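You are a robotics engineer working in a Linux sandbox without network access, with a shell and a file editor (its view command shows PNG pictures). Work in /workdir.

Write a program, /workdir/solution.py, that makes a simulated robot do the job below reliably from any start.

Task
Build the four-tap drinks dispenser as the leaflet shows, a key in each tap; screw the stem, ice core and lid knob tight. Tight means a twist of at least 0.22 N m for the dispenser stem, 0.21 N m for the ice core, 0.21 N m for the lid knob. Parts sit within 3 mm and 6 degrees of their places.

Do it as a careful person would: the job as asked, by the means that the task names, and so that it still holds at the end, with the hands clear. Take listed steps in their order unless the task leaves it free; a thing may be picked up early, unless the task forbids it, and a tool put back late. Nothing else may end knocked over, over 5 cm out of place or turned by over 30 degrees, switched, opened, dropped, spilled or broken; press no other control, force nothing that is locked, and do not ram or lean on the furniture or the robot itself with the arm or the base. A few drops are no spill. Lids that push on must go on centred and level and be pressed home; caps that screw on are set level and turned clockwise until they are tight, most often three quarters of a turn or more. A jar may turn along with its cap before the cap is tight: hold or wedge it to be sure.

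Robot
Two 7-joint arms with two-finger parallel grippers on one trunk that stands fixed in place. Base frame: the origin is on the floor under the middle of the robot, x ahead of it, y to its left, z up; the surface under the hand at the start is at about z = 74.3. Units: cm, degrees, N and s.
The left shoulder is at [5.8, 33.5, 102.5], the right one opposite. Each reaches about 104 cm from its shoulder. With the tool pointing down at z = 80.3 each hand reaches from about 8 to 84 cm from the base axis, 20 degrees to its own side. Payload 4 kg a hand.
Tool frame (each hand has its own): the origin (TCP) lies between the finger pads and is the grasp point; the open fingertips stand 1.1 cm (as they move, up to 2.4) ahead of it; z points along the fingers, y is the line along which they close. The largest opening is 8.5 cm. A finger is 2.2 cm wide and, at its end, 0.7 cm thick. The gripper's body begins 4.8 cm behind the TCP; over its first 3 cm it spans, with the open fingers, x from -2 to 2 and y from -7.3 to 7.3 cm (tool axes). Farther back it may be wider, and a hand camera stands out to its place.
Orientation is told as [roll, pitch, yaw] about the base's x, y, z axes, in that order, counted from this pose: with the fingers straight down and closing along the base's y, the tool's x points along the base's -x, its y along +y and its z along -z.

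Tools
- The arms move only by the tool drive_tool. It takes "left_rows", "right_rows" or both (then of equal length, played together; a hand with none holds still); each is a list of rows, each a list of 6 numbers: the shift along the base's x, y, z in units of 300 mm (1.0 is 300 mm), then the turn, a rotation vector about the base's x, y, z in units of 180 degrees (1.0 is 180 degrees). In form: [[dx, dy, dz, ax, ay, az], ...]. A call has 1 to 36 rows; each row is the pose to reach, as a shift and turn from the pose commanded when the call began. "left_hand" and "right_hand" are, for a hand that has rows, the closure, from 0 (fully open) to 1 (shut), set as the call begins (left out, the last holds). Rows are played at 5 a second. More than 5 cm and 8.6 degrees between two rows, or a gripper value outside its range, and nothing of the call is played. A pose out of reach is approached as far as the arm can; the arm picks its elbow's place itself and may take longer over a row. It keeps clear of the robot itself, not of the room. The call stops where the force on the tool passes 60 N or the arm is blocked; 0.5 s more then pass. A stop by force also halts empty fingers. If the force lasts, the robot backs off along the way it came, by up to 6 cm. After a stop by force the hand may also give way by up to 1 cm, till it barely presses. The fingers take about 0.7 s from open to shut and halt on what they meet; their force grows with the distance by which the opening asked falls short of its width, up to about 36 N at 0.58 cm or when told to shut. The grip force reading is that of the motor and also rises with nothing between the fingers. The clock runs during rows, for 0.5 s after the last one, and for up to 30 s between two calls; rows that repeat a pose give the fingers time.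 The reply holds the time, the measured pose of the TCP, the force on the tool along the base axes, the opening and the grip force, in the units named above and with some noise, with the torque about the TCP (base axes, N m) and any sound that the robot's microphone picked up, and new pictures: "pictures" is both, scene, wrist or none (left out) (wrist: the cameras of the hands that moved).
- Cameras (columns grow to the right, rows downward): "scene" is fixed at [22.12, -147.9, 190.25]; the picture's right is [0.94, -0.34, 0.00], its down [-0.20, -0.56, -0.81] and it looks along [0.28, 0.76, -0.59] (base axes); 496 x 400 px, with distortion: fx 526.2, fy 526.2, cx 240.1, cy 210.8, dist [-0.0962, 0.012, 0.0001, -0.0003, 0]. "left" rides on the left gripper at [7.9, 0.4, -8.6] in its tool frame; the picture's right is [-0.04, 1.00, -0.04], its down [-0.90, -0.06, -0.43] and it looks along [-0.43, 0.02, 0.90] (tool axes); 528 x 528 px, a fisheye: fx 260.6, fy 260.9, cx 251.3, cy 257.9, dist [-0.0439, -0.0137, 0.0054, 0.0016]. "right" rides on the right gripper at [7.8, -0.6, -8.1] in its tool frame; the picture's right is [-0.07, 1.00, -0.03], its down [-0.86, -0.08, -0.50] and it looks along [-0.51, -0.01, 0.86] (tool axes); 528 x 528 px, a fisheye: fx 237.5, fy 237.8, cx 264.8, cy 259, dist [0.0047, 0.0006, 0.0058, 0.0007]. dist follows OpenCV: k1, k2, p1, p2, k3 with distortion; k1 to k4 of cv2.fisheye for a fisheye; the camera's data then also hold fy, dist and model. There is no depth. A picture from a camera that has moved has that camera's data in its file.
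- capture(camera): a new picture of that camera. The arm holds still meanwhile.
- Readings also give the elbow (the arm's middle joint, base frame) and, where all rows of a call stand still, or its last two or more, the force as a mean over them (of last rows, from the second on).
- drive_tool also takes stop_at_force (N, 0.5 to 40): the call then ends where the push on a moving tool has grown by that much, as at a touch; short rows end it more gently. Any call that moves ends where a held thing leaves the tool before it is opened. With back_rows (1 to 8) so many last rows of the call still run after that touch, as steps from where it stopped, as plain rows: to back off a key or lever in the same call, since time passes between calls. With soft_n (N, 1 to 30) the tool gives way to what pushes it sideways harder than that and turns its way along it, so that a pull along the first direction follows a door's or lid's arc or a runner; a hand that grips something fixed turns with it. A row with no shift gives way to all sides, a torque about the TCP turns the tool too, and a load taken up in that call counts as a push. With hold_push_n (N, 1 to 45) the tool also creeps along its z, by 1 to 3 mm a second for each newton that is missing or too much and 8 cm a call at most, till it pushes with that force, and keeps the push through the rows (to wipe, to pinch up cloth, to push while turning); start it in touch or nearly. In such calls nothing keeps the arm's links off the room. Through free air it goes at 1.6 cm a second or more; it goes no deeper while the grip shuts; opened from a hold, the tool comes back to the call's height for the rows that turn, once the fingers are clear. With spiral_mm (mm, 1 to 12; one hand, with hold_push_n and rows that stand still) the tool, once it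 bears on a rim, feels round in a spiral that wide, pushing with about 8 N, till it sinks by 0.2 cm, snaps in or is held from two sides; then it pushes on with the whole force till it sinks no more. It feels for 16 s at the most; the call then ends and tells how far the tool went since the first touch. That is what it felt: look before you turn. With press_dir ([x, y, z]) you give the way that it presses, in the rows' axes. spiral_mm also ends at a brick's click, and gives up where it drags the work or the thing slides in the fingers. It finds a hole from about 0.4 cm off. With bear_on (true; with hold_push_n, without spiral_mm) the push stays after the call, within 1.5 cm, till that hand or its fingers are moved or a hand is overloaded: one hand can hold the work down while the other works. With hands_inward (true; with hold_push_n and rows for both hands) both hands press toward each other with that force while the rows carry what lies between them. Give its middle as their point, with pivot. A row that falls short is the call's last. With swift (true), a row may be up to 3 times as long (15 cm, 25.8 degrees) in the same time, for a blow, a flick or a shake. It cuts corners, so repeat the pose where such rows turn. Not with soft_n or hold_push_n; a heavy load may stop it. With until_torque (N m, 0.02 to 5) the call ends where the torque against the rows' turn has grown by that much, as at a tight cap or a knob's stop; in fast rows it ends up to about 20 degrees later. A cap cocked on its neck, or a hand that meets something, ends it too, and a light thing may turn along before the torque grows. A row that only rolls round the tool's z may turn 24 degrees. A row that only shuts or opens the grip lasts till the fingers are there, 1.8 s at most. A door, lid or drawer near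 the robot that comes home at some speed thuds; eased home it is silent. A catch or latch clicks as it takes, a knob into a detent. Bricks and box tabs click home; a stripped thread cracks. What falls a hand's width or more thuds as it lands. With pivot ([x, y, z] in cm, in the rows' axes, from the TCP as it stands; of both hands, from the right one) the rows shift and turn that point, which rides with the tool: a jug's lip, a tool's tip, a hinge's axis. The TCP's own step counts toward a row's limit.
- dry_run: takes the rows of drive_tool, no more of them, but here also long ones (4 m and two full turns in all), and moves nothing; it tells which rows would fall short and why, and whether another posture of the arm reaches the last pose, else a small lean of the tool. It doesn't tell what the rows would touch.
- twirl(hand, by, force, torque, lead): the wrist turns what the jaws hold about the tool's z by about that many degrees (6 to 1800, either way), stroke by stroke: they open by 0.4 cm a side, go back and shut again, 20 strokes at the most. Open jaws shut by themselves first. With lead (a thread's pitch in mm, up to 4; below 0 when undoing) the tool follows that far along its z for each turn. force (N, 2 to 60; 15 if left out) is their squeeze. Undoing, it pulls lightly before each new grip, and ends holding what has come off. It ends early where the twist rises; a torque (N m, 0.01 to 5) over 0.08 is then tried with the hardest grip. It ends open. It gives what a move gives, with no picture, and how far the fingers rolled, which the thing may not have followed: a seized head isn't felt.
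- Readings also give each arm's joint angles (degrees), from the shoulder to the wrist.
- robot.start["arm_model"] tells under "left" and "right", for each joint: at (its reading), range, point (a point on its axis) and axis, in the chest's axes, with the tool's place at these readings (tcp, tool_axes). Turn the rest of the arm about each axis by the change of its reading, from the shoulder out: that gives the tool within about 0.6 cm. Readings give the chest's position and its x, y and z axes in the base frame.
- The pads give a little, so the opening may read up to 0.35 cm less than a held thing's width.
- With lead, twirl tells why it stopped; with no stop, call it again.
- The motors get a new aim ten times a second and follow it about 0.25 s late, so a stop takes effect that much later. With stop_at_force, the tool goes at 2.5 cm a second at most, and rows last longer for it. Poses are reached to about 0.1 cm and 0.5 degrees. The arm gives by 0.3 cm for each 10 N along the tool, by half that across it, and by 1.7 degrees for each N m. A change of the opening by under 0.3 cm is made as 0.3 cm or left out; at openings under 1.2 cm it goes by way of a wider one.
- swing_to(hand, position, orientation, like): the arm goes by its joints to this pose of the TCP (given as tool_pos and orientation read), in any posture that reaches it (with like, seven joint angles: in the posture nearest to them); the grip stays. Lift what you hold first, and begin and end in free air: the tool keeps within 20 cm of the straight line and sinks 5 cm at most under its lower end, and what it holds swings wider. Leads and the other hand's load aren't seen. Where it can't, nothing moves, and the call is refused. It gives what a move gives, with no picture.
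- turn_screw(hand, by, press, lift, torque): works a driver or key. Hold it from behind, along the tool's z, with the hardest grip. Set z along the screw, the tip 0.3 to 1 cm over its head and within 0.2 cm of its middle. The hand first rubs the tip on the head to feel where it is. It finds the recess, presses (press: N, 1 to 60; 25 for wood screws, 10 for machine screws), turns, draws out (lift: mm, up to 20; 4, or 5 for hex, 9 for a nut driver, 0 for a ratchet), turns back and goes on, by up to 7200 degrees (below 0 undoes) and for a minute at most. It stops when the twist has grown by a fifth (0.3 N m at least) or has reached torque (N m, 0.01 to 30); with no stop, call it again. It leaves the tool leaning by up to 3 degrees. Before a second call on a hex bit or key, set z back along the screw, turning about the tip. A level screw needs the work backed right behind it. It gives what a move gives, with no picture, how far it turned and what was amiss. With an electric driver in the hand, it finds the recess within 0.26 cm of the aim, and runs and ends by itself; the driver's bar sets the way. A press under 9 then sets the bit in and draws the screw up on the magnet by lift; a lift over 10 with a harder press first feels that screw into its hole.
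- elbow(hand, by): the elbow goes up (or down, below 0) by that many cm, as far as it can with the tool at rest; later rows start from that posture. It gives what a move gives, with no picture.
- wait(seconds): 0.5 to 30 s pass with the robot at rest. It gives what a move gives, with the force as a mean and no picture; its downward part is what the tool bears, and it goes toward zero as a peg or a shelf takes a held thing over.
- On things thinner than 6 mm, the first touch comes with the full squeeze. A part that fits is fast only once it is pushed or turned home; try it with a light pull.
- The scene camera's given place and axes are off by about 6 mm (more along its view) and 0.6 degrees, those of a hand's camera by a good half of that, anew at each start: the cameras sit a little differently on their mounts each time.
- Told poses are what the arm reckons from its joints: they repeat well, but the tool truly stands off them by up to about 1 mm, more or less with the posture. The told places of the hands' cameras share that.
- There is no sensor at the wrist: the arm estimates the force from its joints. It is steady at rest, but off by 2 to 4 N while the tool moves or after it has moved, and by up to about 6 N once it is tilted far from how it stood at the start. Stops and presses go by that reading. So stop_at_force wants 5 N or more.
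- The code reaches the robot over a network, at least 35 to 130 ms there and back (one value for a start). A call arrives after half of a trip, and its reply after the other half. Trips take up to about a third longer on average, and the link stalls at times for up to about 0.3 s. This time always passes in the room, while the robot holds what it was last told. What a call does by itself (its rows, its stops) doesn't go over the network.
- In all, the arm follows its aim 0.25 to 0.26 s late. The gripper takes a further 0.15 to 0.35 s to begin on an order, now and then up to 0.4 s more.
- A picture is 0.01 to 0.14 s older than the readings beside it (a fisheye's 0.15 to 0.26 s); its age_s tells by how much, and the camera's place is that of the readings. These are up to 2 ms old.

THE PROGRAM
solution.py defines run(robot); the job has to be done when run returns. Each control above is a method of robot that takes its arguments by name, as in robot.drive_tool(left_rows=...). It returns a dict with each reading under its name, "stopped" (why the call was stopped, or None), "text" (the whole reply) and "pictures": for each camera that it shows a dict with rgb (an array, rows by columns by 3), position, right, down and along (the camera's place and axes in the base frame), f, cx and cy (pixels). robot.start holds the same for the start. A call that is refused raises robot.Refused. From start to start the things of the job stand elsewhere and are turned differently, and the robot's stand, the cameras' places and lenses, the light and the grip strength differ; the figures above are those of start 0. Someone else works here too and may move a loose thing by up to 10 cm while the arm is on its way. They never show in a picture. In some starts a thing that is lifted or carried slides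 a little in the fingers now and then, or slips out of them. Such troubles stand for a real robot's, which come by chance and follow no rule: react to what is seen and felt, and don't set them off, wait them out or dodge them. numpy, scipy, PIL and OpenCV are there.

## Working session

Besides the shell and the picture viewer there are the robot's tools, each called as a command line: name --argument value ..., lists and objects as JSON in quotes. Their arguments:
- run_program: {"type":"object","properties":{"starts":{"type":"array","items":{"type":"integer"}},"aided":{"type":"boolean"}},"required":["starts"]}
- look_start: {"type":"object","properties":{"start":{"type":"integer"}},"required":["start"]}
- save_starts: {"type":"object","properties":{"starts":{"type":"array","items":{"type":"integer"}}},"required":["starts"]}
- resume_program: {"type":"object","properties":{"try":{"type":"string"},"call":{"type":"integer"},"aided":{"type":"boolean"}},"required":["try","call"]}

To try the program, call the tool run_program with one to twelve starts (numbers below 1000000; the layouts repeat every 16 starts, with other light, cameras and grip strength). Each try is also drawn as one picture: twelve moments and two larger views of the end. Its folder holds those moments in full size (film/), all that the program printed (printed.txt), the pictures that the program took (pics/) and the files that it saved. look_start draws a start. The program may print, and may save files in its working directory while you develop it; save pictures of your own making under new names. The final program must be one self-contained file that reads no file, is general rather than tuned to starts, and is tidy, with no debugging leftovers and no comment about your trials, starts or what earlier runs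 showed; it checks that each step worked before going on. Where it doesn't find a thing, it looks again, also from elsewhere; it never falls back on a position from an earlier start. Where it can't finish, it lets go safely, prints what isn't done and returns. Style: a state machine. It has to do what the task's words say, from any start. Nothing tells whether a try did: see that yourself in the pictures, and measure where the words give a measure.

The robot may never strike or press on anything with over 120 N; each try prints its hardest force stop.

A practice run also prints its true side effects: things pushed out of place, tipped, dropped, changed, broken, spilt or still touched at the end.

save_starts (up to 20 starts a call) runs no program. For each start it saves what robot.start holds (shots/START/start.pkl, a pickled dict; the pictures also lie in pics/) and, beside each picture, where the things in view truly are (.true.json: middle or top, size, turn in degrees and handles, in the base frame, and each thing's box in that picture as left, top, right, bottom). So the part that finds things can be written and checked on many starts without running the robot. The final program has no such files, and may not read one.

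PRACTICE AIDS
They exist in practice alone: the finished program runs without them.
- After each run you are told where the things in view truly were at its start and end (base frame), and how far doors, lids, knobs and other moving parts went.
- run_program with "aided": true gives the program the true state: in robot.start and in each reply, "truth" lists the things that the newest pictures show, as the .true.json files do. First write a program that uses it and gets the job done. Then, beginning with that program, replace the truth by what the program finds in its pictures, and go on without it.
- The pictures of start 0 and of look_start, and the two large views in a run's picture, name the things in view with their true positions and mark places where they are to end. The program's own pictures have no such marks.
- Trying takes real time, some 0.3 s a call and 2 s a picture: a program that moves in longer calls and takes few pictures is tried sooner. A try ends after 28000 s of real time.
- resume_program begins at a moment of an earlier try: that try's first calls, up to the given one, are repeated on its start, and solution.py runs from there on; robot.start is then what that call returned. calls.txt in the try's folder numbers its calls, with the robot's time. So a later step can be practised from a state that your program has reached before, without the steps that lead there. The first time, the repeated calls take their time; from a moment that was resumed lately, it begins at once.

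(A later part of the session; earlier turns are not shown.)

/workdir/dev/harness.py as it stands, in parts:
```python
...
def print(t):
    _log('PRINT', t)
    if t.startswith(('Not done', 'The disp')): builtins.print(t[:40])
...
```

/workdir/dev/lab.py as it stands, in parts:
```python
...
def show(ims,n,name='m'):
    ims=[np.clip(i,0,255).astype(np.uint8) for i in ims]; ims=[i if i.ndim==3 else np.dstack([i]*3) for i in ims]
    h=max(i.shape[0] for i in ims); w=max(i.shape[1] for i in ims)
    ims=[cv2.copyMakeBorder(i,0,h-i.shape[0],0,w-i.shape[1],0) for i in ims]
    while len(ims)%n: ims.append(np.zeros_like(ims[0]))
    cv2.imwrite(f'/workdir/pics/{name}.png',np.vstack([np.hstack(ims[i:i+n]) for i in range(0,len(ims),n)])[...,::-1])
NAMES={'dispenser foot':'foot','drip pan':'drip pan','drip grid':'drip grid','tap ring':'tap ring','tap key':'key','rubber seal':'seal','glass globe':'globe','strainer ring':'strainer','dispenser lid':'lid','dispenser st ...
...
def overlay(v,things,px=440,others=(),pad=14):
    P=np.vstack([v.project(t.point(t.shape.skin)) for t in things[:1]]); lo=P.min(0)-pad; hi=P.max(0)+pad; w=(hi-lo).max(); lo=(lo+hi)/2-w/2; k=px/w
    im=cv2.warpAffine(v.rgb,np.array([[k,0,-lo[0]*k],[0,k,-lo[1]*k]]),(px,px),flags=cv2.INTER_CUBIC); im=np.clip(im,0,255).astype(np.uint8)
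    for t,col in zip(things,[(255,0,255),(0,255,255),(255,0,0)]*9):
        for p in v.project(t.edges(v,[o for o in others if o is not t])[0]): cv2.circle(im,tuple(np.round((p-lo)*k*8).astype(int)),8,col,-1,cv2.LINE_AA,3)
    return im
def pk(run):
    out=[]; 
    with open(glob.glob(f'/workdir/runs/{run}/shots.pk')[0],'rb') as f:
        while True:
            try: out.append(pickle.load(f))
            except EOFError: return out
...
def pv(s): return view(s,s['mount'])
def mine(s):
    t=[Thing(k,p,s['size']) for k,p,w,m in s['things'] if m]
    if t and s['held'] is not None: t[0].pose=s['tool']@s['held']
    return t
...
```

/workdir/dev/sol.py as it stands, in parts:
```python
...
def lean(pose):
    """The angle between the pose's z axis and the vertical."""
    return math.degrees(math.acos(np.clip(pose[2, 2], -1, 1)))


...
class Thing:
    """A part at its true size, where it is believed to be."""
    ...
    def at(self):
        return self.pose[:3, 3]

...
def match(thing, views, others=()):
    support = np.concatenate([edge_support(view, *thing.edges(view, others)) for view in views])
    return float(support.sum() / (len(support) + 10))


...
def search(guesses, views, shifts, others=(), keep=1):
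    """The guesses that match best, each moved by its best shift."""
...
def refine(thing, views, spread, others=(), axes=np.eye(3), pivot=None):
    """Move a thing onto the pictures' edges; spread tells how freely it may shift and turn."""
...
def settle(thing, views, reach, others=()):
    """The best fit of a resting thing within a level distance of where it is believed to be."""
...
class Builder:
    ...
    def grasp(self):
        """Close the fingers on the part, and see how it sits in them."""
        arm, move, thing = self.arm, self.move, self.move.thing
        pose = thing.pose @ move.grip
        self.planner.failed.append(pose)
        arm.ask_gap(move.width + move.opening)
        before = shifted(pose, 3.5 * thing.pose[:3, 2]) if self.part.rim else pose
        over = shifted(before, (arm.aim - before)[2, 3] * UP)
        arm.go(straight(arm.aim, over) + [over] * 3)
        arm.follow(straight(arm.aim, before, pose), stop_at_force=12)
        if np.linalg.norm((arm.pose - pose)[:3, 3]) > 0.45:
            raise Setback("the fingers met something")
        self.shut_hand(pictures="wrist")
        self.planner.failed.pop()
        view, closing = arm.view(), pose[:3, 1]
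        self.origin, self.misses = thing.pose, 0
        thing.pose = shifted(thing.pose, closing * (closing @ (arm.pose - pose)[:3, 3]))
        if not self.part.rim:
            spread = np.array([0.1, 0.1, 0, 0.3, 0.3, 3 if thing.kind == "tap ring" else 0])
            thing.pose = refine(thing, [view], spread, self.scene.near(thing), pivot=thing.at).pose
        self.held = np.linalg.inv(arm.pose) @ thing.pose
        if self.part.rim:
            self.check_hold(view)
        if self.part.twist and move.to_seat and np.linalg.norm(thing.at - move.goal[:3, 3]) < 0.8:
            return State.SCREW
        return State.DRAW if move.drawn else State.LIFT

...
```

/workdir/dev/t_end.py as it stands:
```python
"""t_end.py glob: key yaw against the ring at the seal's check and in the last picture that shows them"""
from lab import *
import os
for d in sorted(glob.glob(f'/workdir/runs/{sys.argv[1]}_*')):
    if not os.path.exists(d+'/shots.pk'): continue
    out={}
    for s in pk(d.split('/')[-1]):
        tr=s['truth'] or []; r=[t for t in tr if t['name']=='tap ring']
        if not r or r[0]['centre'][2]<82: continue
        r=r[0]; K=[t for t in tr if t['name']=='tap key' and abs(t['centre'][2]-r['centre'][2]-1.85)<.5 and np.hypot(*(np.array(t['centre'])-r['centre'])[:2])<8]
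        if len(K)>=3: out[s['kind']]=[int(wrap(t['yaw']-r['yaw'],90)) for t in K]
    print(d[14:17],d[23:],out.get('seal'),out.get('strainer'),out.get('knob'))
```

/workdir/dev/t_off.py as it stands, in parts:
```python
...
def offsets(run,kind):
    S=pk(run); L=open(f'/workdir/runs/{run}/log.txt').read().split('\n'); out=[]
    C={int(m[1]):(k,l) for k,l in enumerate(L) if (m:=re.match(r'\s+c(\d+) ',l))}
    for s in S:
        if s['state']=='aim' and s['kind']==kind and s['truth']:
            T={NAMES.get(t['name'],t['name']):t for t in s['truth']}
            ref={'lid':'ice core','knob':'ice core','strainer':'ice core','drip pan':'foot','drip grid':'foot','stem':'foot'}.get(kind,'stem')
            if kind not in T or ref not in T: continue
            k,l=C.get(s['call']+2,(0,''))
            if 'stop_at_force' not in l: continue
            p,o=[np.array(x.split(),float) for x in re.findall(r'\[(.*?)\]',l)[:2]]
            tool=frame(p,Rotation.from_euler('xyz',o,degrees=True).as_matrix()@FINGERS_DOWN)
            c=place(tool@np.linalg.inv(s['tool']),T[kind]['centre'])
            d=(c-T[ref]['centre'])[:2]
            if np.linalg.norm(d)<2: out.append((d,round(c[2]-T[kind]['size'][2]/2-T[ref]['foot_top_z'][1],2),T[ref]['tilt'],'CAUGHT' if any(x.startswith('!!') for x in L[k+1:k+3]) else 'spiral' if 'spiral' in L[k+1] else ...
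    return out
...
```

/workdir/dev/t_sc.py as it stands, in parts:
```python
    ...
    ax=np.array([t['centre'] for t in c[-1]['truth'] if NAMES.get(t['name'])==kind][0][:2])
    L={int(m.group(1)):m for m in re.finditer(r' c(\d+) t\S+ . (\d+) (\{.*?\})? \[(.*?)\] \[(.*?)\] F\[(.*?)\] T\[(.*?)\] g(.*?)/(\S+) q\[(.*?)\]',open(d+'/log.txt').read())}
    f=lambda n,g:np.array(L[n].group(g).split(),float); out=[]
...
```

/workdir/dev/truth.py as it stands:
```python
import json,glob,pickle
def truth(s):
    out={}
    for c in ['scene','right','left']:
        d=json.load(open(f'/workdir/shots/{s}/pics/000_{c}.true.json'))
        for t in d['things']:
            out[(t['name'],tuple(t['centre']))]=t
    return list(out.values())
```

```bash
cd /workdir/dev; cat > t_lid.py <<'E'
from lab import *
import sys
for d in sorted(glob.glob(f'/workdir/runs/{sys.argv[1]}_*')):
    run=os.path.basename(d)
    try: P=pk(run)
    except Exception: continue
    for n,s in enumerate(P):
        if s['kind']=='lid' and s['state']=='check' and s['goal'][2,3]>90:
            T={NAMES.get(t['name'],t['name']):t for t in s['truth'] or []}
            if 'lid' not in T: continue
            c=np.array(T['ice core']['centre']) if 'ice core' in T else None
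            lid=mine(s)[0]; v=pv(s)
            a=settle(lid,[v],0.6); b=refine(a,[v],np.array([.2,.2,.3,4,4,0]))
            print(run[:3],run[9:],n,s['side'][0],'tilt',T['lid']['tilt'],'lid-core',(np.array(T['lid']['centre'])-c)[:2],'globe-core',(np.array(T['globe']['centre'])-c)[:2] if 'globe' in T else '', 'goal-core',(s['goal'][:3,3]-c)[:2],'close',s['tool'][:2,1], f'| m{a.match:.2f} {b.match:.2f} lean {lean(b.pose):.1f} dz {b.at[2]-lid.at[2]:.2f}')
E
python t_lid.py '02[2-7]'
```

```text
022 0 106 r tilt 0 lid-core [-0.1 -0.1] globe-core [-0.1 -0.1] goal-core [0.09 0.08] close [-0.26 -0.97] | m0.71 0.70 lean 0.4 dz 0.10
022 1 90 r tilt 0 lid-core [-0.1  0. ] globe-core [0.  0.1] goal-core [-0.16 -0.07] close [ 0.5  -0.87] | m0.79 0.79 lean 0.2 dz 0.13
022 2 94 r tilt 0 lid-core [0. 0.] globe-core [0. 0.] goal-core [-0.12 -0.07] close [ 0.26 -0.96] | m0.75 0.75 lean 0.3 dz 0.12
022 3 97 r tilt 0 lid-core [-0.1  0. ] globe-core [0. 0.] goal-core [-0.11 -0.06] close [ 0.5  -0.87] | m0.68 0.68 lean 0.2 dz 0.13
022 4 111 r tilt 0 lid-core [0. 0.] globe-core [0.  0.1] goal-core [0.04 0.03] close [-0.26 -0.97] | m0.67 0.66 lean 0.3 dz 0.16
023 10 95 r tilt 0 lid-core [0. 0.] globe-core [0. 0.] goal-core [-0.04 -0.22] close [ 0.5  -0.87] | m0.68 0.67 lean 0.3 dz 0.02
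023 11 105 r tilt 0 lid-core [ 0.1 -0.1] globe-core [ 0.1 -0.1] goal-core [-0.07 -0.15] close [ 0.26 -0.97] | m0.65 0.64 lean 1.0 dz 0.03
023 12 98 r tilt 0 lid-core [-0.1  0. ] globe-core [0. 0.] goal-core [-0.01  0.14] close [-0.27 -0.96] | m0.68 0.68 lean 0.4 dz 0.09
023 13 92 r tilt 0 lid-core [0.1 0. ] globe-core [0.1 0. ] goal-core [-0.06 -0.04] close [ 0.26 -0.97] | m0.62 0.61 lean 0.6 dz 0.03
023 14 91 r tilt 0 lid-core [0. 0.] globe-core [0. 0.] goal-core [-0.09 -0.02] close [ 0.5  -0.86] | m0.65 0.65 lean 0.2 dz 0.08
023 7 102 r tilt 0 lid-core [0.1 0. ] globe-core [ 0.  -0.1] goal-core [-0.03 -0.07] close [-0.25 -0.97] | m0.67 0.66 lean 0.4 dz 0.14
023 9 106 r tilt 0 lid-core [ 0.  -0.1] globe-core [0.1 0. ] goal-core [-0.06  0.09] close [ 0.25 -0.97] | m0.68 0.68 lean 0.5 dz 0.06
026 1 162 r tilt 4 lid-core [0.1 0. ] globe-core [0. 0.] goal-core [ 0.05 -0.  ] close [ 0.85 -0.53] | m0.53 0.53 lean 0.4 dz 0.14
026 8 151 l tilt 0 lid-core [0. 0.] globe-core [0. 0.] goal-core [-0.28  0.01] close [-0.7  -0.71] | m0.73 0.73 lean 0.3 dz 0.07
027 16 101 r tilt 0 lid-core [ 0.  -0.1] globe-core [0. 0.] goal-core [-0.12  0.04] close [-0.25 -0.97] | m0.65 0.64 lean 0.1 dz 0.19
027 18 93 r tilt 0 lid-core [0. 0.] globe-core [-0.1  0. ] goal-core [-0.05  0.21] close [ 0.26 -0.96] | m0.66 0.67 lean 0.5 dz 0.04
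027 19 92 r tilt 4 lid-core [0.1 0.1] globe-core [ 0.  -0.1] goal-core [-0.1   0.03] close [ 0.25 -0.97] | m0.56 0.63 lean 1.3 dz 0.19
027 20 98 r tilt 0 lid-core [0.  0.1] globe-core [0. 0.] goal-core [-0.07 -0.16] close [-0.26 -0.97] | m0.71 0.72 lean 0.3 dz 0.13
027 21 97 r tilt 0 lid-core [0.1 0. ] globe-core [0. 0.] goal-core [ 0.09 -0.05] close [ 0.71 -0.7 ] | m0.73 0.72 lean 0.2 dz 0.09
027 22 88 r tilt 0 lid-core [0. 0.] globe-core [0. 0.] goal-core [-0.01  0.  ] close [ 0.26 -0.97] | m0.73 0.72 lean 0.6 dz 0.08
027 23 129 r tilt 0 lid-core [0.1 0.1] globe-core [0.1 0.1] goal-core [ 0.03 -0.21] close [-0.26 -0.96] | m0.65 0.63 lean 0.3 dz 0.19
027 24 89 l tilt 4 lid-core [ 0.  -0.1] globe-core [-0.1  0. ] goal-core [-0.14 -0.36] close [-0.96 -0.27] | m0.43 0.47 lean 1.3 dz -0.00
027 25 94 r tilt 4 lid-core [0.1 0.1] globe-core [ 0.  -0.1] goal-core [-0.01 -0.02] close [ 0.26 -0.97] | m0.54 0.53 lean 0.2 dz 0.10
027 29 91 r tilt 0 lid-core [0. 0.] globe-core [0. 0.] goal-core [ 0.01 -0.13] close [ 0.25 -0.97] | m0.70 0.70 lean 0.5 dz 0.10
027 31 119 r tilt 0 lid-core [0. 0.] globe-core [ 0.  -0.1] goal-core [0.06 0.03] close [ 0.26 -0.97] | m0.62 0.62 lean 0.5 dz 0.17
```

```bash
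cd /workdir/dev; cat > t_low.py <<'E'
"""t_low.py glob kind: heights over home at each stop while lowering"""
from lab import *
import sys,re
kind=sys.argv[2]
for d in sorted(glob.glob(f'/workdir/runs/{sys.argv[1]}_*')):
    run=os.path.basename(d)
    try: P=pk(run)
    except Exception: continue
    L={int(m[1]):l for l in open(d+'/log.txt') if (m:=re.match(r'\s+c(\d+) ',l))}
    for n,s in enumerate(P[:-1]):
        if s['kind']==kind and s['state']=='aim' and s['goal'][2,3]>s['z']+1 and s['held'] is not None:
            nx=P[n+1]; held=nx['held'] if nx['held'] is not None else s['held']
            home=nx['goal']@np.linalg.inv(held); out=[]
            for c in range(s['call']+1,nx['call']):
                l=L[c]
                if 'stop_at_force' in l or 'spiral' in l:
                    pos=np.array(re.search(r'\} \[([^\]]*)\]',l)[1].split(),float); F=re.search(r'F\[([^\]]*)\]',l)[1]
                    t=l.split('] ')[-1]; t=re.sub(r'stopped in row \d+ \(\w+ hand\): |the force on the tool.*|the \w+ tool went since the first touch|; the commanded[^{]*','',t).strip()
                    out.append(f"{pos-home[:3,3]} {'F'+F if 'spiral' in l else ''} {t[:70]}")
            if out: print(run[:3],run[9:],' | '.join(out))
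E
python t_low.py '02[2-7]' lid
```

```text
022 0 [0.03 0.01 2.62]   | [-0.3  -0.14  0.02] F1.2 1.2 -0.2 it sank and bears again or is held from two sides{'': [-0.33 -0.17 -2.
022 1 [0.03 0.01 0.04]  
022 2 [ 0.02 -0.02  0.03]  
022 3 [ 0.01 -0.03  0.02]  
022 4 [-0.    0.06  0.56]   | [0.04 0.06 0.42] F-1.7 2.9 7.2 {'': [-0.01 -0.02 -0.16]}
022 4 [-0.04  0.1   0.42]   | [0.   0.15 0.37] F-1.6 -4.9 8.3 {'': [0.0 0.07 -0.06]}
022 4 [0.08 0.01 2.81]   | [-0.02  0.19  0.49] F0.2 -1.8 1.8 it sank and bears again or is held from two sides{'': [-0.11 0.18 -2.3
022 4 [-0.17  0.04  0.72]   | [-0.03 -0.01  0.16] F0.4 -1.0 1.0 it sank and bears again or is held from two sides{'': [0.13 -0.02 -0.5
023 10 [ 0.02 -0.07  2.58]   | [0.04 0.17 0.03] F0.4 0.4 1.0 it sank and bears again or is held from two sides{'': [0.03 0.2 -2.54]
023 11 [-0.02  0.05  0.51]   | [0.07 0.06 0.35] F3.0 0.6 6.4 {'': [0.07 0.03 -0.15]}
023 11 [-0.02  0.02  0.02]  
023 12 [-0.06  0.    0.59]   | [-0.16 -0.13  0.03] F0.3 0.8 1.0 it sank and bears again or is held from two sides{'': [-0.1 -0.12 -0.5
023 13 [ 0.05 -0.02  0.06]  
023 14 [-0.   -0.03  0.16]  
023 7 [0.04 0.07 0.05]  
023 9 [-0.    0.    0.51]   | [ 0.01 -0.11 -0.01] F1.3 0.3 -0.4 it sank and bears again or is held from two sides{'': [-0.03 -0.14 -0.
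026 1 [-0.08 -0.06  2.58]   | [-0.08 -0.19  0.26] F-7.6 -6.4 5.6 {'': [-0.01 -0.03 -0.11]}
026 8 [-0.02  0.01  2.64]   | [ 0.13 -0.03 -0.02] F-1.2 2.0 0.7 it sank and bears again or is held from two sides{'': [0.15 -0.01 -2.6
027 16 [ 0.07 -0.09  0.67]   | [ 0.14 -0.12  0.56] F-2.4 -2.1 7.0 {'': [0.07 -0.02 -0.1]}
027 16 [-0.05  0.11  0.65]   | [-0.01 -0.    0.12] F0.8 0.9 0.7 it sank and bears again or is held from two sides{'': [0.02 -0.12 -0.5
027 18 [-0.02 -0.05  0.61]   | [-0.08 -0.2   0.38] F-3.9 -3.9 6.4 {'': [-0.07 -0.15 -0.25]}
027 18 [ 0.08 -0.    2.57]   | [-0.06 -0.22  0.01] F-0.2 0.3 -0.3 it sank and bears again or is held from two sides{'': [-0.12 -0.21 -2.
027 19 [-0.02 -0.05  0.56]   | [ 0.04 -0.06  0.31] F-4.3 -6.9 6.4 {'': [0.07 0.02 -0.17]}
027 20 [0.04 0.05 0.6 ]   | [-0.04  0.14  0.02] F-0.8 1.5 0.3 it sank and bears again or is held from two sides{'': [-0.09 0.13 -0.5
027 21 [ 0.01  0.04 -0.  ]  
027 22 [0.07 0.02 0.46]   | [0.06 0.05 0.43] F0.0 0.6 5.5 {'': [0.0 0.03 -0.03]}
027 22 [-0.09 -0.01  0.06]  
027 23 [0.05 0.06 0.46]   | [-0.09  0.12  0.39] F4.9 -3.6 7.1 {'': [-0.09 0.04 -0.04]}
027 23 [-0.04 -0.09  2.64]   | [-0.13  0.23  0.04] F-1.0 -1.3 0.6 it sank and bears again or is held from two sides{'': [-0.07 0.31 -2.6
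027 24 [-0.05  0.02  0.51]   | [-0.02  0.06  0.32] F-2.3 5.8 8.9 {'': [0.06 0.04 -0.17]}
027 25 [ 0.02 -0.    0.56]   | [0.05 0.04 0.35] F-5.4 -7.9 7.2 {'': [0.04 0.05 -0.17]}
027 29 [-0.01 -0.05  0.54]   | [-0.   -0.03  0.37] F1.8 5.0 4.0 {'': [0.04 -0.05 -0.06]}
027 29 [0.04 0.08 0.53]   | [0.06 0.18 0.  ] F1.4 -0.3 -0.8 it sank and bears again or is held from two sides{'': [0.02 0.09 -0.53
027 31 [ 0.   -0.06  0.56]   | [0.05 0.05 0.06] F-4.7 -3.1 7.2 {'': [0.02 0.09 0.0]}
```

```bash
cd /workdir/dev; cat t_ky.py; python t_end.py 027; python - <<'E'
from lab import *
ims=[]
for r in (18,24,23,16):
    P=pk(f'027_start{r}')
    for k in ('ice core','knob'):
        n=[i for i,s in enumerate(P) if s['kind']==k and s['state']=='check' and s['goal'][2,3]>85][0]
        im=P[n]['picture']['rgb'][60:360,110:410]; im=cv2.resize(im,None,fx=1.6,fy=1.6,interpolation=cv2.INTER_CUBIC); cv2.putText(im,f'{r}:{n} {k}',(4,14),0,.5,(255,255,0)); ims.append(im)
show(ims,4)
E
```

```text
from lab import *
S=pk(sys.argv[1].replace('_','_start')); last=None
for n,s in enumerate(S):
    tr=s['truth'] or []
    r=[t for t in tr if t['name']=='tap ring']
    if not r or r[0]['centre'][2]<82: continue
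    r=r[0]; K=[t for t in tr if t['name']=='tap key' and abs(t['centre'][2]-r['centre'][2]-1.85)<.5 and np.hypot(*(np.array(t['centre'])-r['centre'])[:2])<8]
    o=(r['yaw'],r['tilt'],sorted((round(bearing(np.array(t['centre'])-r['centre'])/10),int(wrap(t['yaw']-r['yaw'],90)),t['tilt']) for t in K))
    if o!=last: print(n,s['state'],s['kind'],o)
    last=o
027 16 [2, -1, 1, -3] [2, -1, 1, -3] [2, -1, 1, -2]
027 17 None None None
027 18 [1, -1, -1, 0] [7, 6, 19, -4] [6, 6, 19, -4]
027 19 [0, 0, 0, 2] [10, -19, 17, 18] [10, -18, 17, 18]
027 20 [-3, -10, 11] [-3, -11, 11] [-3, -11, 11]
027 21 [1, -1, 1, 2] [1, -1, 1, 2] [0, -2, 0, 1]
027 22 [-3, -1, 0, 0] [-2, 0, 0, 1] [-2, -1, 0, 1]
027 23 [0, 1, -1, 2] None None
027 24 [1, 0, 0, 0] [5, -12, 2, -4] [5, -11, 3, -3]
027 25 [-1, -2, -1, 1] [-2, -2, -2, 1] [-1, -2, -1, 1]
027 29 [-1, 2, -1, 0] [-1, 3, -1, 0] [-1, 3, -1, 0]
027 31 [1, -1, 0, 2] [0, -2, 2, 3] [1, -2, 2, 3]
```

View /workdir/pics/m.png

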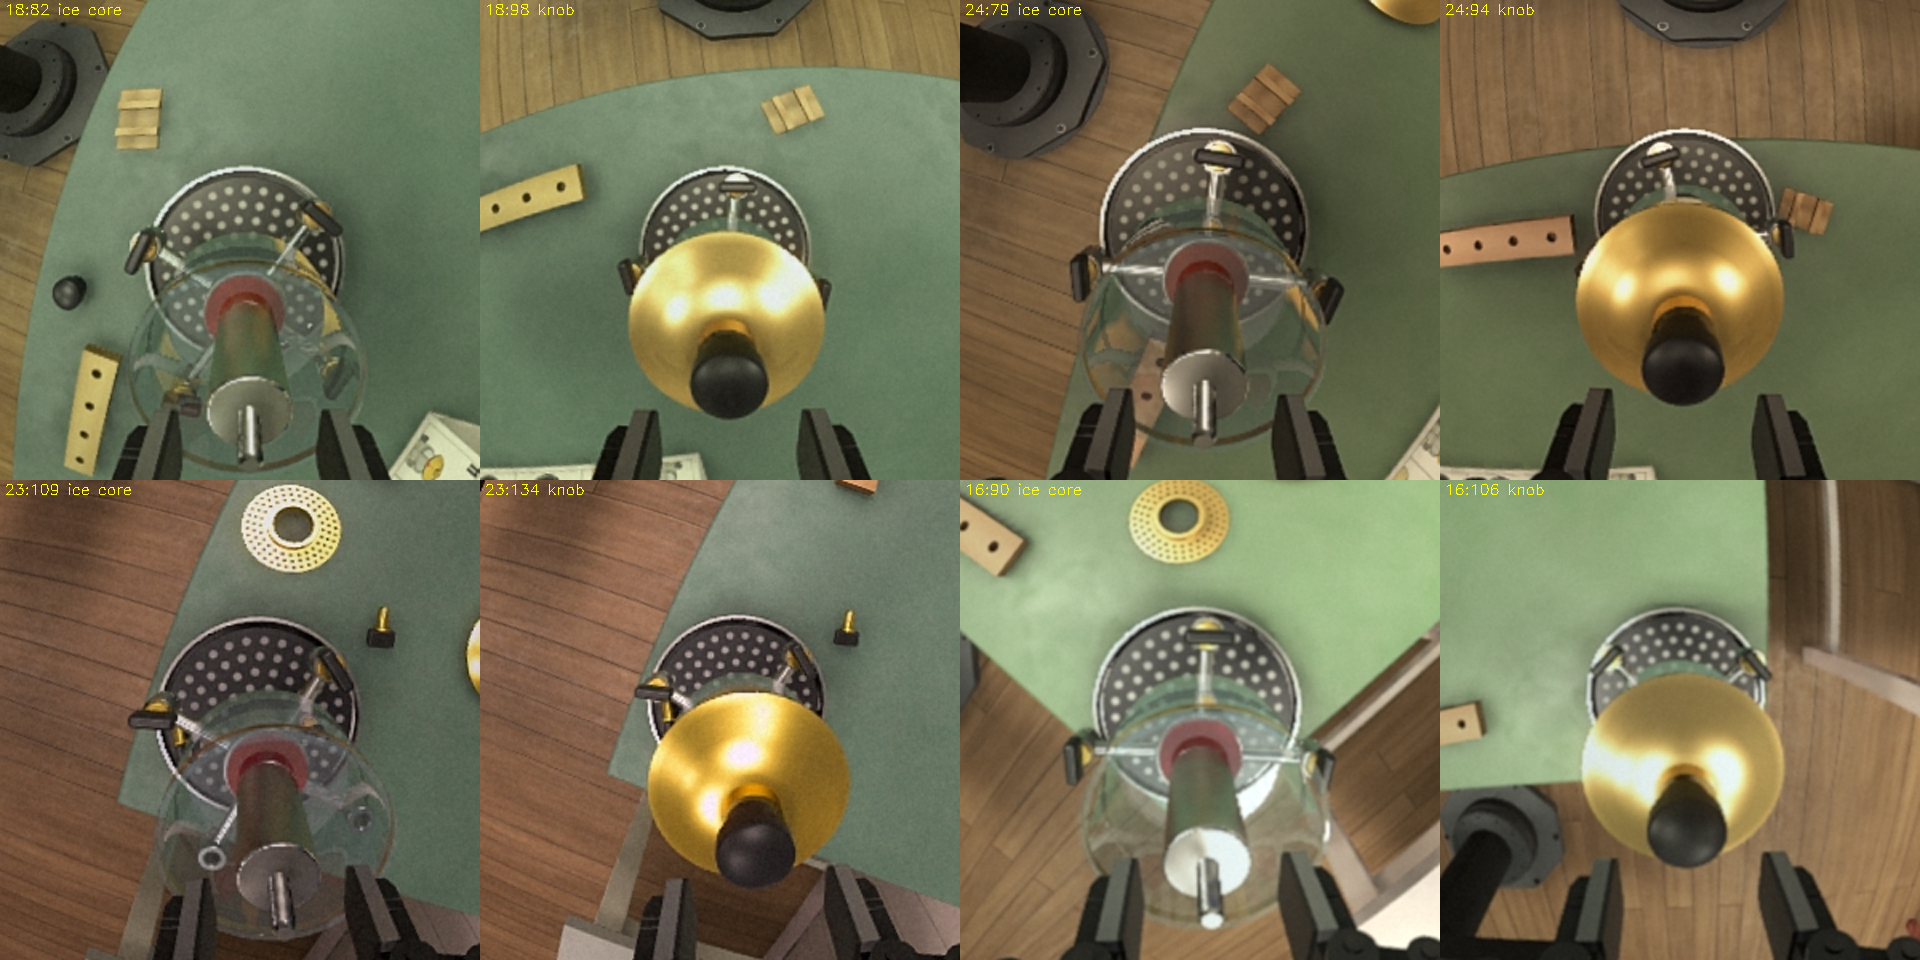

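```bash
cd /workdir/dev; cat exp7.py | head -70; for r in 028 029 030 031 032 033 034 035; do echo "== $(ls -d ../runs/${r}_*)"; tail -n 7 ../runs/${r}_*/printed.txt | cut -c1-200; done
```

```text
def run(robot):
    import pickle
    robot.start.setdefault('arm_model',{s:{'point':[0,[5.8,y,0]]} for s,y in(('left',33.5),('right',-33.5))})
    body=Body(robot); arm=body.arms[1]; arm.closure=1; last={}; st={}
    def ch():
        T=body.reply['truth']; ring=[t for t in T if t['name']=='tap ring'][0]; s=0
        for t in T:
            st[t['name']]=t
            if t['name']=='tap key' and t['centre'][2]>85:
                k=round((bearing(np.array(t['centre'])-ring['centre'])-ring['yaw'])/90)%4; y=t['yaw']-ring['yaw']
                s+=abs(wrap(y-last.get(k,y))); last[k]=y
        return s
    to=lambda rel:wrap(st['ice core']['yaw']-st['dispenser stem']['yaw']-rel)
    P=dict(pictures='scene')
    arm.follow(rolled(arm.aim,100,10),hold_push_n=5); home=arm.pose[:3,3].copy(); z0=home[2]
    at=lambda z:frame(home+z*UP,tool_axes(yaw_and_tilt(arm.aim)[0]))
    def regrip(gap=0):
        arm.ask_gap(4.4); arm.stay(5,**P); ch(); home[:]=np.r_[st['ice core']['centre'][:2],z0]+[0,-.06,0]
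        arm.follow([at(0)]+rolled(at(0),arm.roll-60)); arm.follow([at(0)]*2); arm.ask_gap(gap); arm.stay(6,**P); ch(); home[2]=arm.pose[2,3]-.03
    V={'fast pull':(22,.25),'slow pull':(6,.25),'fast none':(22,0),'slow none':(6,0),'crawl':(1.5,0),'fast push':(22,-.3),'slow push':(6,-.3),'light':(6,0)}
    R={n:[] for n in V}; F={}
    for rep in range(20):
        regrip()
        for name,(step,z) in V.items():
            if name=='light': regrip(2.85)
            bad=0
            for rel in (-40,15):
                arm.follow([at(z)]*2+rolled(at(z),to(rel),step if rel<0 else 22),**P); a=ch(); e=to(rel); F[name]=arm.read('ft_force')[2]
                R[name].append((' ' if rel<0 else ',')+('' if a<4 else f'{a:.0f}')+(f'/{e:.0f}' if abs(e)>5 else '')); bad+=abs(e)>5
            if bad: regrip()
        open('log.txt','w').write('\n'.join(f"{n} {F[n]}: {''.join(v)}" for n,v in R.items())+f" stem {st['dispenser stem']['yaw']}")
== ../runs/028_start23
  File "solution.py", line 15, in run
    robot.wait(seconds=5); rep('   wait',robot.capture(camera='scene'))
                           ~~~^^^^^^^^^^^^^^^^^^^^^^^^^^^^^^^^^^^^^^^^^
  File "solution.py", line 6, in rep
    print(tag,'Tz',r['right_ft_torque'][2],'core',y('ice core'),'globe',y('glass globe'),'ring',ring['yaw'],ring['tilt'],K,r.get('heard') or '',file=f,flush=True)
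                   ~^^^^^^^^^^^^^^^^^^^
KeyError: 'right_ft_torque'
== ../runs/029_start23
== ../runs/030_start23
== ../runs/031_start23
== ../runs/032_start23
== ../runs/033_start23
== ../runs/034_start23
== ../runs/035_start23
```

```bash
cd /workdir/dev; for r in 029 030 034 035; do echo "== $r"; head -c 1700 ../runs/${r}_*/log.txt; echo; done; for s in 18 19 24; do python t_ky.py 027_$s | grep -B1 -A1 'check ice'; done
```

```text
== 029
a Tz 0.21 core [-125.0] globe [-165.0] ring -77.0 0 [0, 1, -1, 2] 
regrip Tz 0.24 core [-125.0] globe [-165.0] ring -77.0 0 [0, 1, -1, 2] 
turn120 Tz 0.02 core [-145.0] globe [-165.0] ring -77.0 0 [0, 1, -1, 2] 
   open Tz 0.14 core [-146.0] globe [-165.0] ring -77.0 0 [0, 1, -1, 2] 
   shut Tz 0.18 core [-146.0] globe [-165.0] ring -77.0 0 [0, 1, -1, 2] 
turn140 Tz 0.24 core [-166.0] globe [-165.0] ring -77.0 0 [0, 1, -1, 2] 
   open Tz 0.21 core [-166.0] globe [-165.0] ring -77.0 0 [0, 1, -1, 2] 
   shut Tz 0.15 core [-166.0] globe [-165.0] ring -77.0 0 [0, 1, -1, 2] 
turn160 Tz 0.24 core [174.0] globe [-165.0] ring -77.0 0 [0, 1, -1, 2] 
   open Tz 0.07 core [174.0] globe [-165.0] ring -77.0 0 [0, 1, -1, 2] 
   shut Tz 0.14 core [174.0] globe [-165.0] ring -77.0 0 [0, 1, -1, 2] 
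turn180 Tz 0.24 core [154.0] globe [-165.0] ring -77.0 0 [0, 1, -1, 2] 
   open Tz 0.22 core [154.0] globe [-165.0] ring -77.0 0 [0, 1, -1, 2] 
   shut Tz 0.32 core [154.0] globe [-165.0] ring -77.0 0 [0, 1, -1, 2] 
turn200 Tz 0.05 core [134.0] globe [-165.0] ring -77.0 0 [0, 1, -1, 2] 
   open Tz 0.01 core [134.0] globe [-165.0] ring -77.0 0 [0, 1, -1, 2] 
   shut Tz 0.3 core [152.0] globe [-165.0] ring -77.0 0 [0, 1, -1, 2] 
turn220 Tz 0.09 core [132.0] globe [-165.0] ring -77.0 0 [0, 1, -1, 2] 
   open Tz 0.1 core [132.0] globe [-165.0] ring -77.0 0 [0, 1, -1, 2] 
   shut Tz -0.01 core [142.0] globe [-165.0] ring -77.0 0 [0, 1, -1, 2] 
turn240 Tz 0.22 core [123.0] globe [-165.0] ring -77.0 0 [0, 1, -1, 2] 
   open Tz 0.24 core [122.0] globe [-165.0] ring -77.0 0 [0, 1, -1, 2] 
   shut Tz 0.1 core [136.0] globe [-165.0] ring -77.0 0 [0, 1, -1, 2] 
turn260 Tz 0.34 core [116.0] globe [-165.0] r
== 030
fast p5 0 dwell 0 back 0 112.0
slow p5 0 dwell 1 back 40 112.0
slow p20 1 dwell 1 back 1 113.0
slow p1 1 dwell 0 back 3 112.0
slow none 1 dwell 1 back 0 112.0
open 0 ['0', 120.0, '0', 120.0, '0', 120.0] 0 120.0 1
fast p5 1 dwell 0 back 0 112.0
slow p5 0 dwell 0 back 0 112.0
slow p20 20 dwell 0 back 4 129.0
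slow p1 17 dwell 1 back 0 129.0
slow none 0 dwell 0 back 0 112.0
open 0 ['0', 120.0, '0', 120.0, '0', 120.0] 0 120.0 0
fast p5 0 dwell 0 back 0 112.0
slow p5 0 dwell 0 back 0 112.0
slow p20 28 dwell 0 back 0 107.0
slow p1 0 dwell 0 back 0 112.0
slow none 0 dwell 1 back 1 112.0
open 0 ['0', 120.0, '0', 120.0, '0', 120.0] 0 120.0 0

== 034

== 035
fast pull -6.6:  , , , , , , , , , , , , , , , , , , , ,
slow pull -13.1:  ,/-18 ,/-50 27/17, , 27/11, , ,/-48 ,/-42 ,/-30 ,/-37 ,/-34 ,/-34 ,/-48 ,/-30 ,/-43 /7,/-30 /10,/-23 /6,/-31 ,/-47 /7,/-37
fast none 5.4:  4, , , , 103/23, ,/-6 , , , , , , , , , , , , , ,
slow none 5.0:  4, , 8/21, 26/17, ,4 , , , , , , , , , , , , , , ,
crawl 2.5:  , , 77/24, 29/28, 43/31, 11/21, , , , , , , , , , , , , , ,
fast push 13.2:  , , 7/40,33 , , , 14/-6, , , , , , , , , , , , , ,
slow push 23.2:  , , , , , , , , , , , , , , , , , , , ,
light 4.7:  /6, /6, /7,30/-9 , /8, , , , , , /6, ,/-9 , ,/-8 , , , , , , stem -90.0
71 check seal (-106.0, 0, [(-11, -1, 0), (-2, 1, 0), (7, 0, 0), (16, -1, 0)])
82 check ice core (-114.0, 0, [(-11, 19, 0), (-2, 7, 0), (7, -4, 0), (16, 6, 0)])
92 aim lid (-115.0, 0, [(-11, 20, 0), (-2, 7, 0), (7, -3, 0), (16, 6, 0)])
70 aim seal (-89.0, 0, [(-18, 2, 0), (-9, 0, 0), (0, 0, 0), (9, 0, 0)])
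82 check ice core (-98.0, 0, [(-10, 17, 0), (-1, 10, 0), (8, -19, 0), (17, 18, 0)])
92 check lid (-98.0, 0, [(-10, 17, 0), (-1, 10, 0), (8, -18, 0), (17, 18, 0)])
68 check seal (30.0, 0, [(-15, 1, 0), (-6, 0, 0), (3, 0, 0), (12, 0, 0)])
79 check ice core (27.0, 0, [(-15, 5, 0), (-6, 2, 0), (3, -12, 0), (12, -4, 0)])
89 check lid (25.0, 0, [(-16, 5, 0), (-6, 2, 0), (3, -12, 0), (11, -4, 0)])head: cannot open '../runs/034_*/log.txt' for reading: No such file or directory
```

```bash
cd /workdir/dev; grep -n -B3 -m1 '!! check key' ../runs/027_start17/log.txt | cut -c1-150; python - <<'E'
from lab import *
ims=[]
for r in (17,18):
    P=pk(f'027_start{r}')
    for n in [i for i,s in enumerate(P) if s['kind']=='key' and s['state']=='check' and s['goal'][2,3]>82][:4]:
        s=P[n]; t=mine(s); O=[Thing(k,p,s['size']) for k,p,w,m in s['things'] if w=='b']
        a=overlay(pv(s),t,240,others=O,pad=10); t[0].edges=lambda *a:(np.zeros((0,3)),0)
        ims+=[overlay(pv(s),t,240,pad=10),a]
show(ims,8)
E
cat src/20_camera.py | sed -n 1,92p
```

```text
156-   c109 t332.3 l 4  [58.51 -19.67 91.24] [0.1 30.3 164.8] F[0.5 -0.6 0.1] T[0.11 -0.06 0.01] g1.95/0.0 q[66 52 32 63 -11 44 -30]  
157-   c110 t333.7 l 4  [58.45 -19.61 95.29] [0.1 30.3 164.9] F[0.7 0.3 -0.3] T[0.12 -0.09 -0.23] g1.95/0.1 q[66 50 32 60 -10 49 -30]  
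158-   fit v[50] key m0.23 d[-0.11 -0.47 -0.  ] err[-0.24 -0.54 -0.05] tilt 0
159:!! check key: Setback('it is not in its place')
# ---------------------------------------------------------------- pictures

class View:
    """A hand camera's picture, with the place that it was taken from."""

    def __init__(self, picture, side, tool, gap, mount):
        self.side, self.tool, self.gap = side, tool, round(gap, 1)
        self.rgb = np.asarray(picture["rgb"], np.float32)
        self.told_eye = np.array(picture["position"], float)
        self.told_axes = np.array([picture["right"], picture["down"], picture["along"]], float)
        self.focal = np.array([picture["f"], picture.get("fy", picture["f"])])
        self.centre = np.array([picture["cx"], picture["cy"]])
        self.lens = np.array(picture["dist"], float)
        self.size = np.array(self.rgb.shape[1::-1])
        self.smooth = cv2.GaussianBlur(self.rgb, (0, 0), 0.6)
        self.grain, self.directions = edge_directions(self.smooth)
        self.mount = mount

    @property
    def eye(self):
        """The camera's place, corrected by the mount: a shift and a turn in its own axes."""
        return self.told_eye + self.mount[:3] @ self.told_axes

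    @property
    def axes(self):
        return cv2.Rodrigues(np.radians(self.mount[3:]))[0] @ self.told_axes

    def from_pose(self, tool):
        """The same camera at another tool pose, to tell what it would see from there."""
        view, change = copy(self), tool @ np.linalg.inv(self.tool)
        view.tool, view.told_eye, view.told_axes = tool, place(change, self.told_eye), self.told_axes @ change[:3, :3].T
        return view

    def _stretch(self, angle):
        a2, k = angle * angle, self.lens
        return 1 + a2 * (k[0] + a2 * (k[1] + a2 * (k[2] + a2 * k[3])))

    def project(self, points):
        q = (points - self.eye) @ self.axes.T
        radius = np.hypot(q[..., 0], q[..., 1]) + 1e-9
        angle = np.minimum(np.arctan2(radius, q[..., 2]), 1.4)
        return q[..., :2] * (angle * self._stretch(angle) / radius)[..., None] * self.focal + self.centre

    def rays(self, pixels):
        m = (pixels - self.centre) / self.focal
        angle = radius = np.linalg.norm(m, axis=-1, keepdims=True) + 1e-9
        for _ in range(8):
            angle = radius / self._stretch(np.minimum(angle, 1.3))
        return np.concatenate([m * np.sin(angle) / radius, np.cos(angle)], -1) @ self.axes

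    def sees(self, points, margin=0.08):
        """Which points lie in the picture and are not hidden by the hand."""
        pixels = self.project(points)
        inside = ((pixels > 4) & (pixels < self.size - 5)).all(-1)
        inside &= np.linalg.norm(pixels - self.centre, axis=-1) < 0.48 * self.size[0]
        balls = hand_balls(self.gap)
        balls = balls[(balls[:, 0] < 5) & (balls[:, 2] > -13)]
        centres = place(self.tool, balls[:, :3]) - self.eye
        reach = np.linalg.norm(points - self.eye, axis=-1, keepdims=True)
        along = (points - self.eye) / reach @ centres.T
        hit = ((centres ** 2).sum(1) - along ** 2 < (balls[:, 3] + margin) ** 2) & (along < reach) & (along > 0)
        return inside & ~hit.any(-1)

    @cached_property
    def clear_mask(self):
        """An image that is 1 where the room shows and 0 on the hand and the lens's rim."""
        coarse = np.stack(np.meshgrid(*[np.arange(1.5, n, 4) for n in self.size]), -1)
        seen = self.sees(self.eye + 40 * self.rays(coarse), margin=0.35)
        return cv2.resize(seen.astype(np.float32), tuple(self.size))


def edge_directions(image, grain=None):
    """The grain of an image and its edge directions, as doubled angles weighted from 0 to 1."""
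    gx = cv2.Sobel(image, cv2.CV_32F, 1, 0, scale=0.125)
    gy = cv2.Sobel(image, cv2.CV_32F, 0, 1, scale=0.125)
    xx, xy, yy = (gx * gx).sum(2), (gx * gy).sum(2), (gy * gy).sum(2)
    if grain is None:
        grain = math.sqrt(np.percentile((xx + yy)[image.sum(2) > 150], 35))
    return grain, np.dstack([xx - yy, 2 * xy]) / (xx + yy + (2.0 * grain + 1.5) ** 2)[..., None]


def tints(colours):
    """The logarithms of red over green, of green over blue, and of green."""
    return np.log(colours + 8) @ np.array([[1, 0, 0], [-1, 1, 1], [0, -1, 0]])


def level_grid(low, high, step, z):
    """Points on a level plane, indexed by x and then y."""
    x, y = np.meshgrid(np.arange(low[0], high[0], step), np.arange(low[1], high[1], step), indexing="ij")
    return np.dstack([x, y, np.full_like(x, z)])
```

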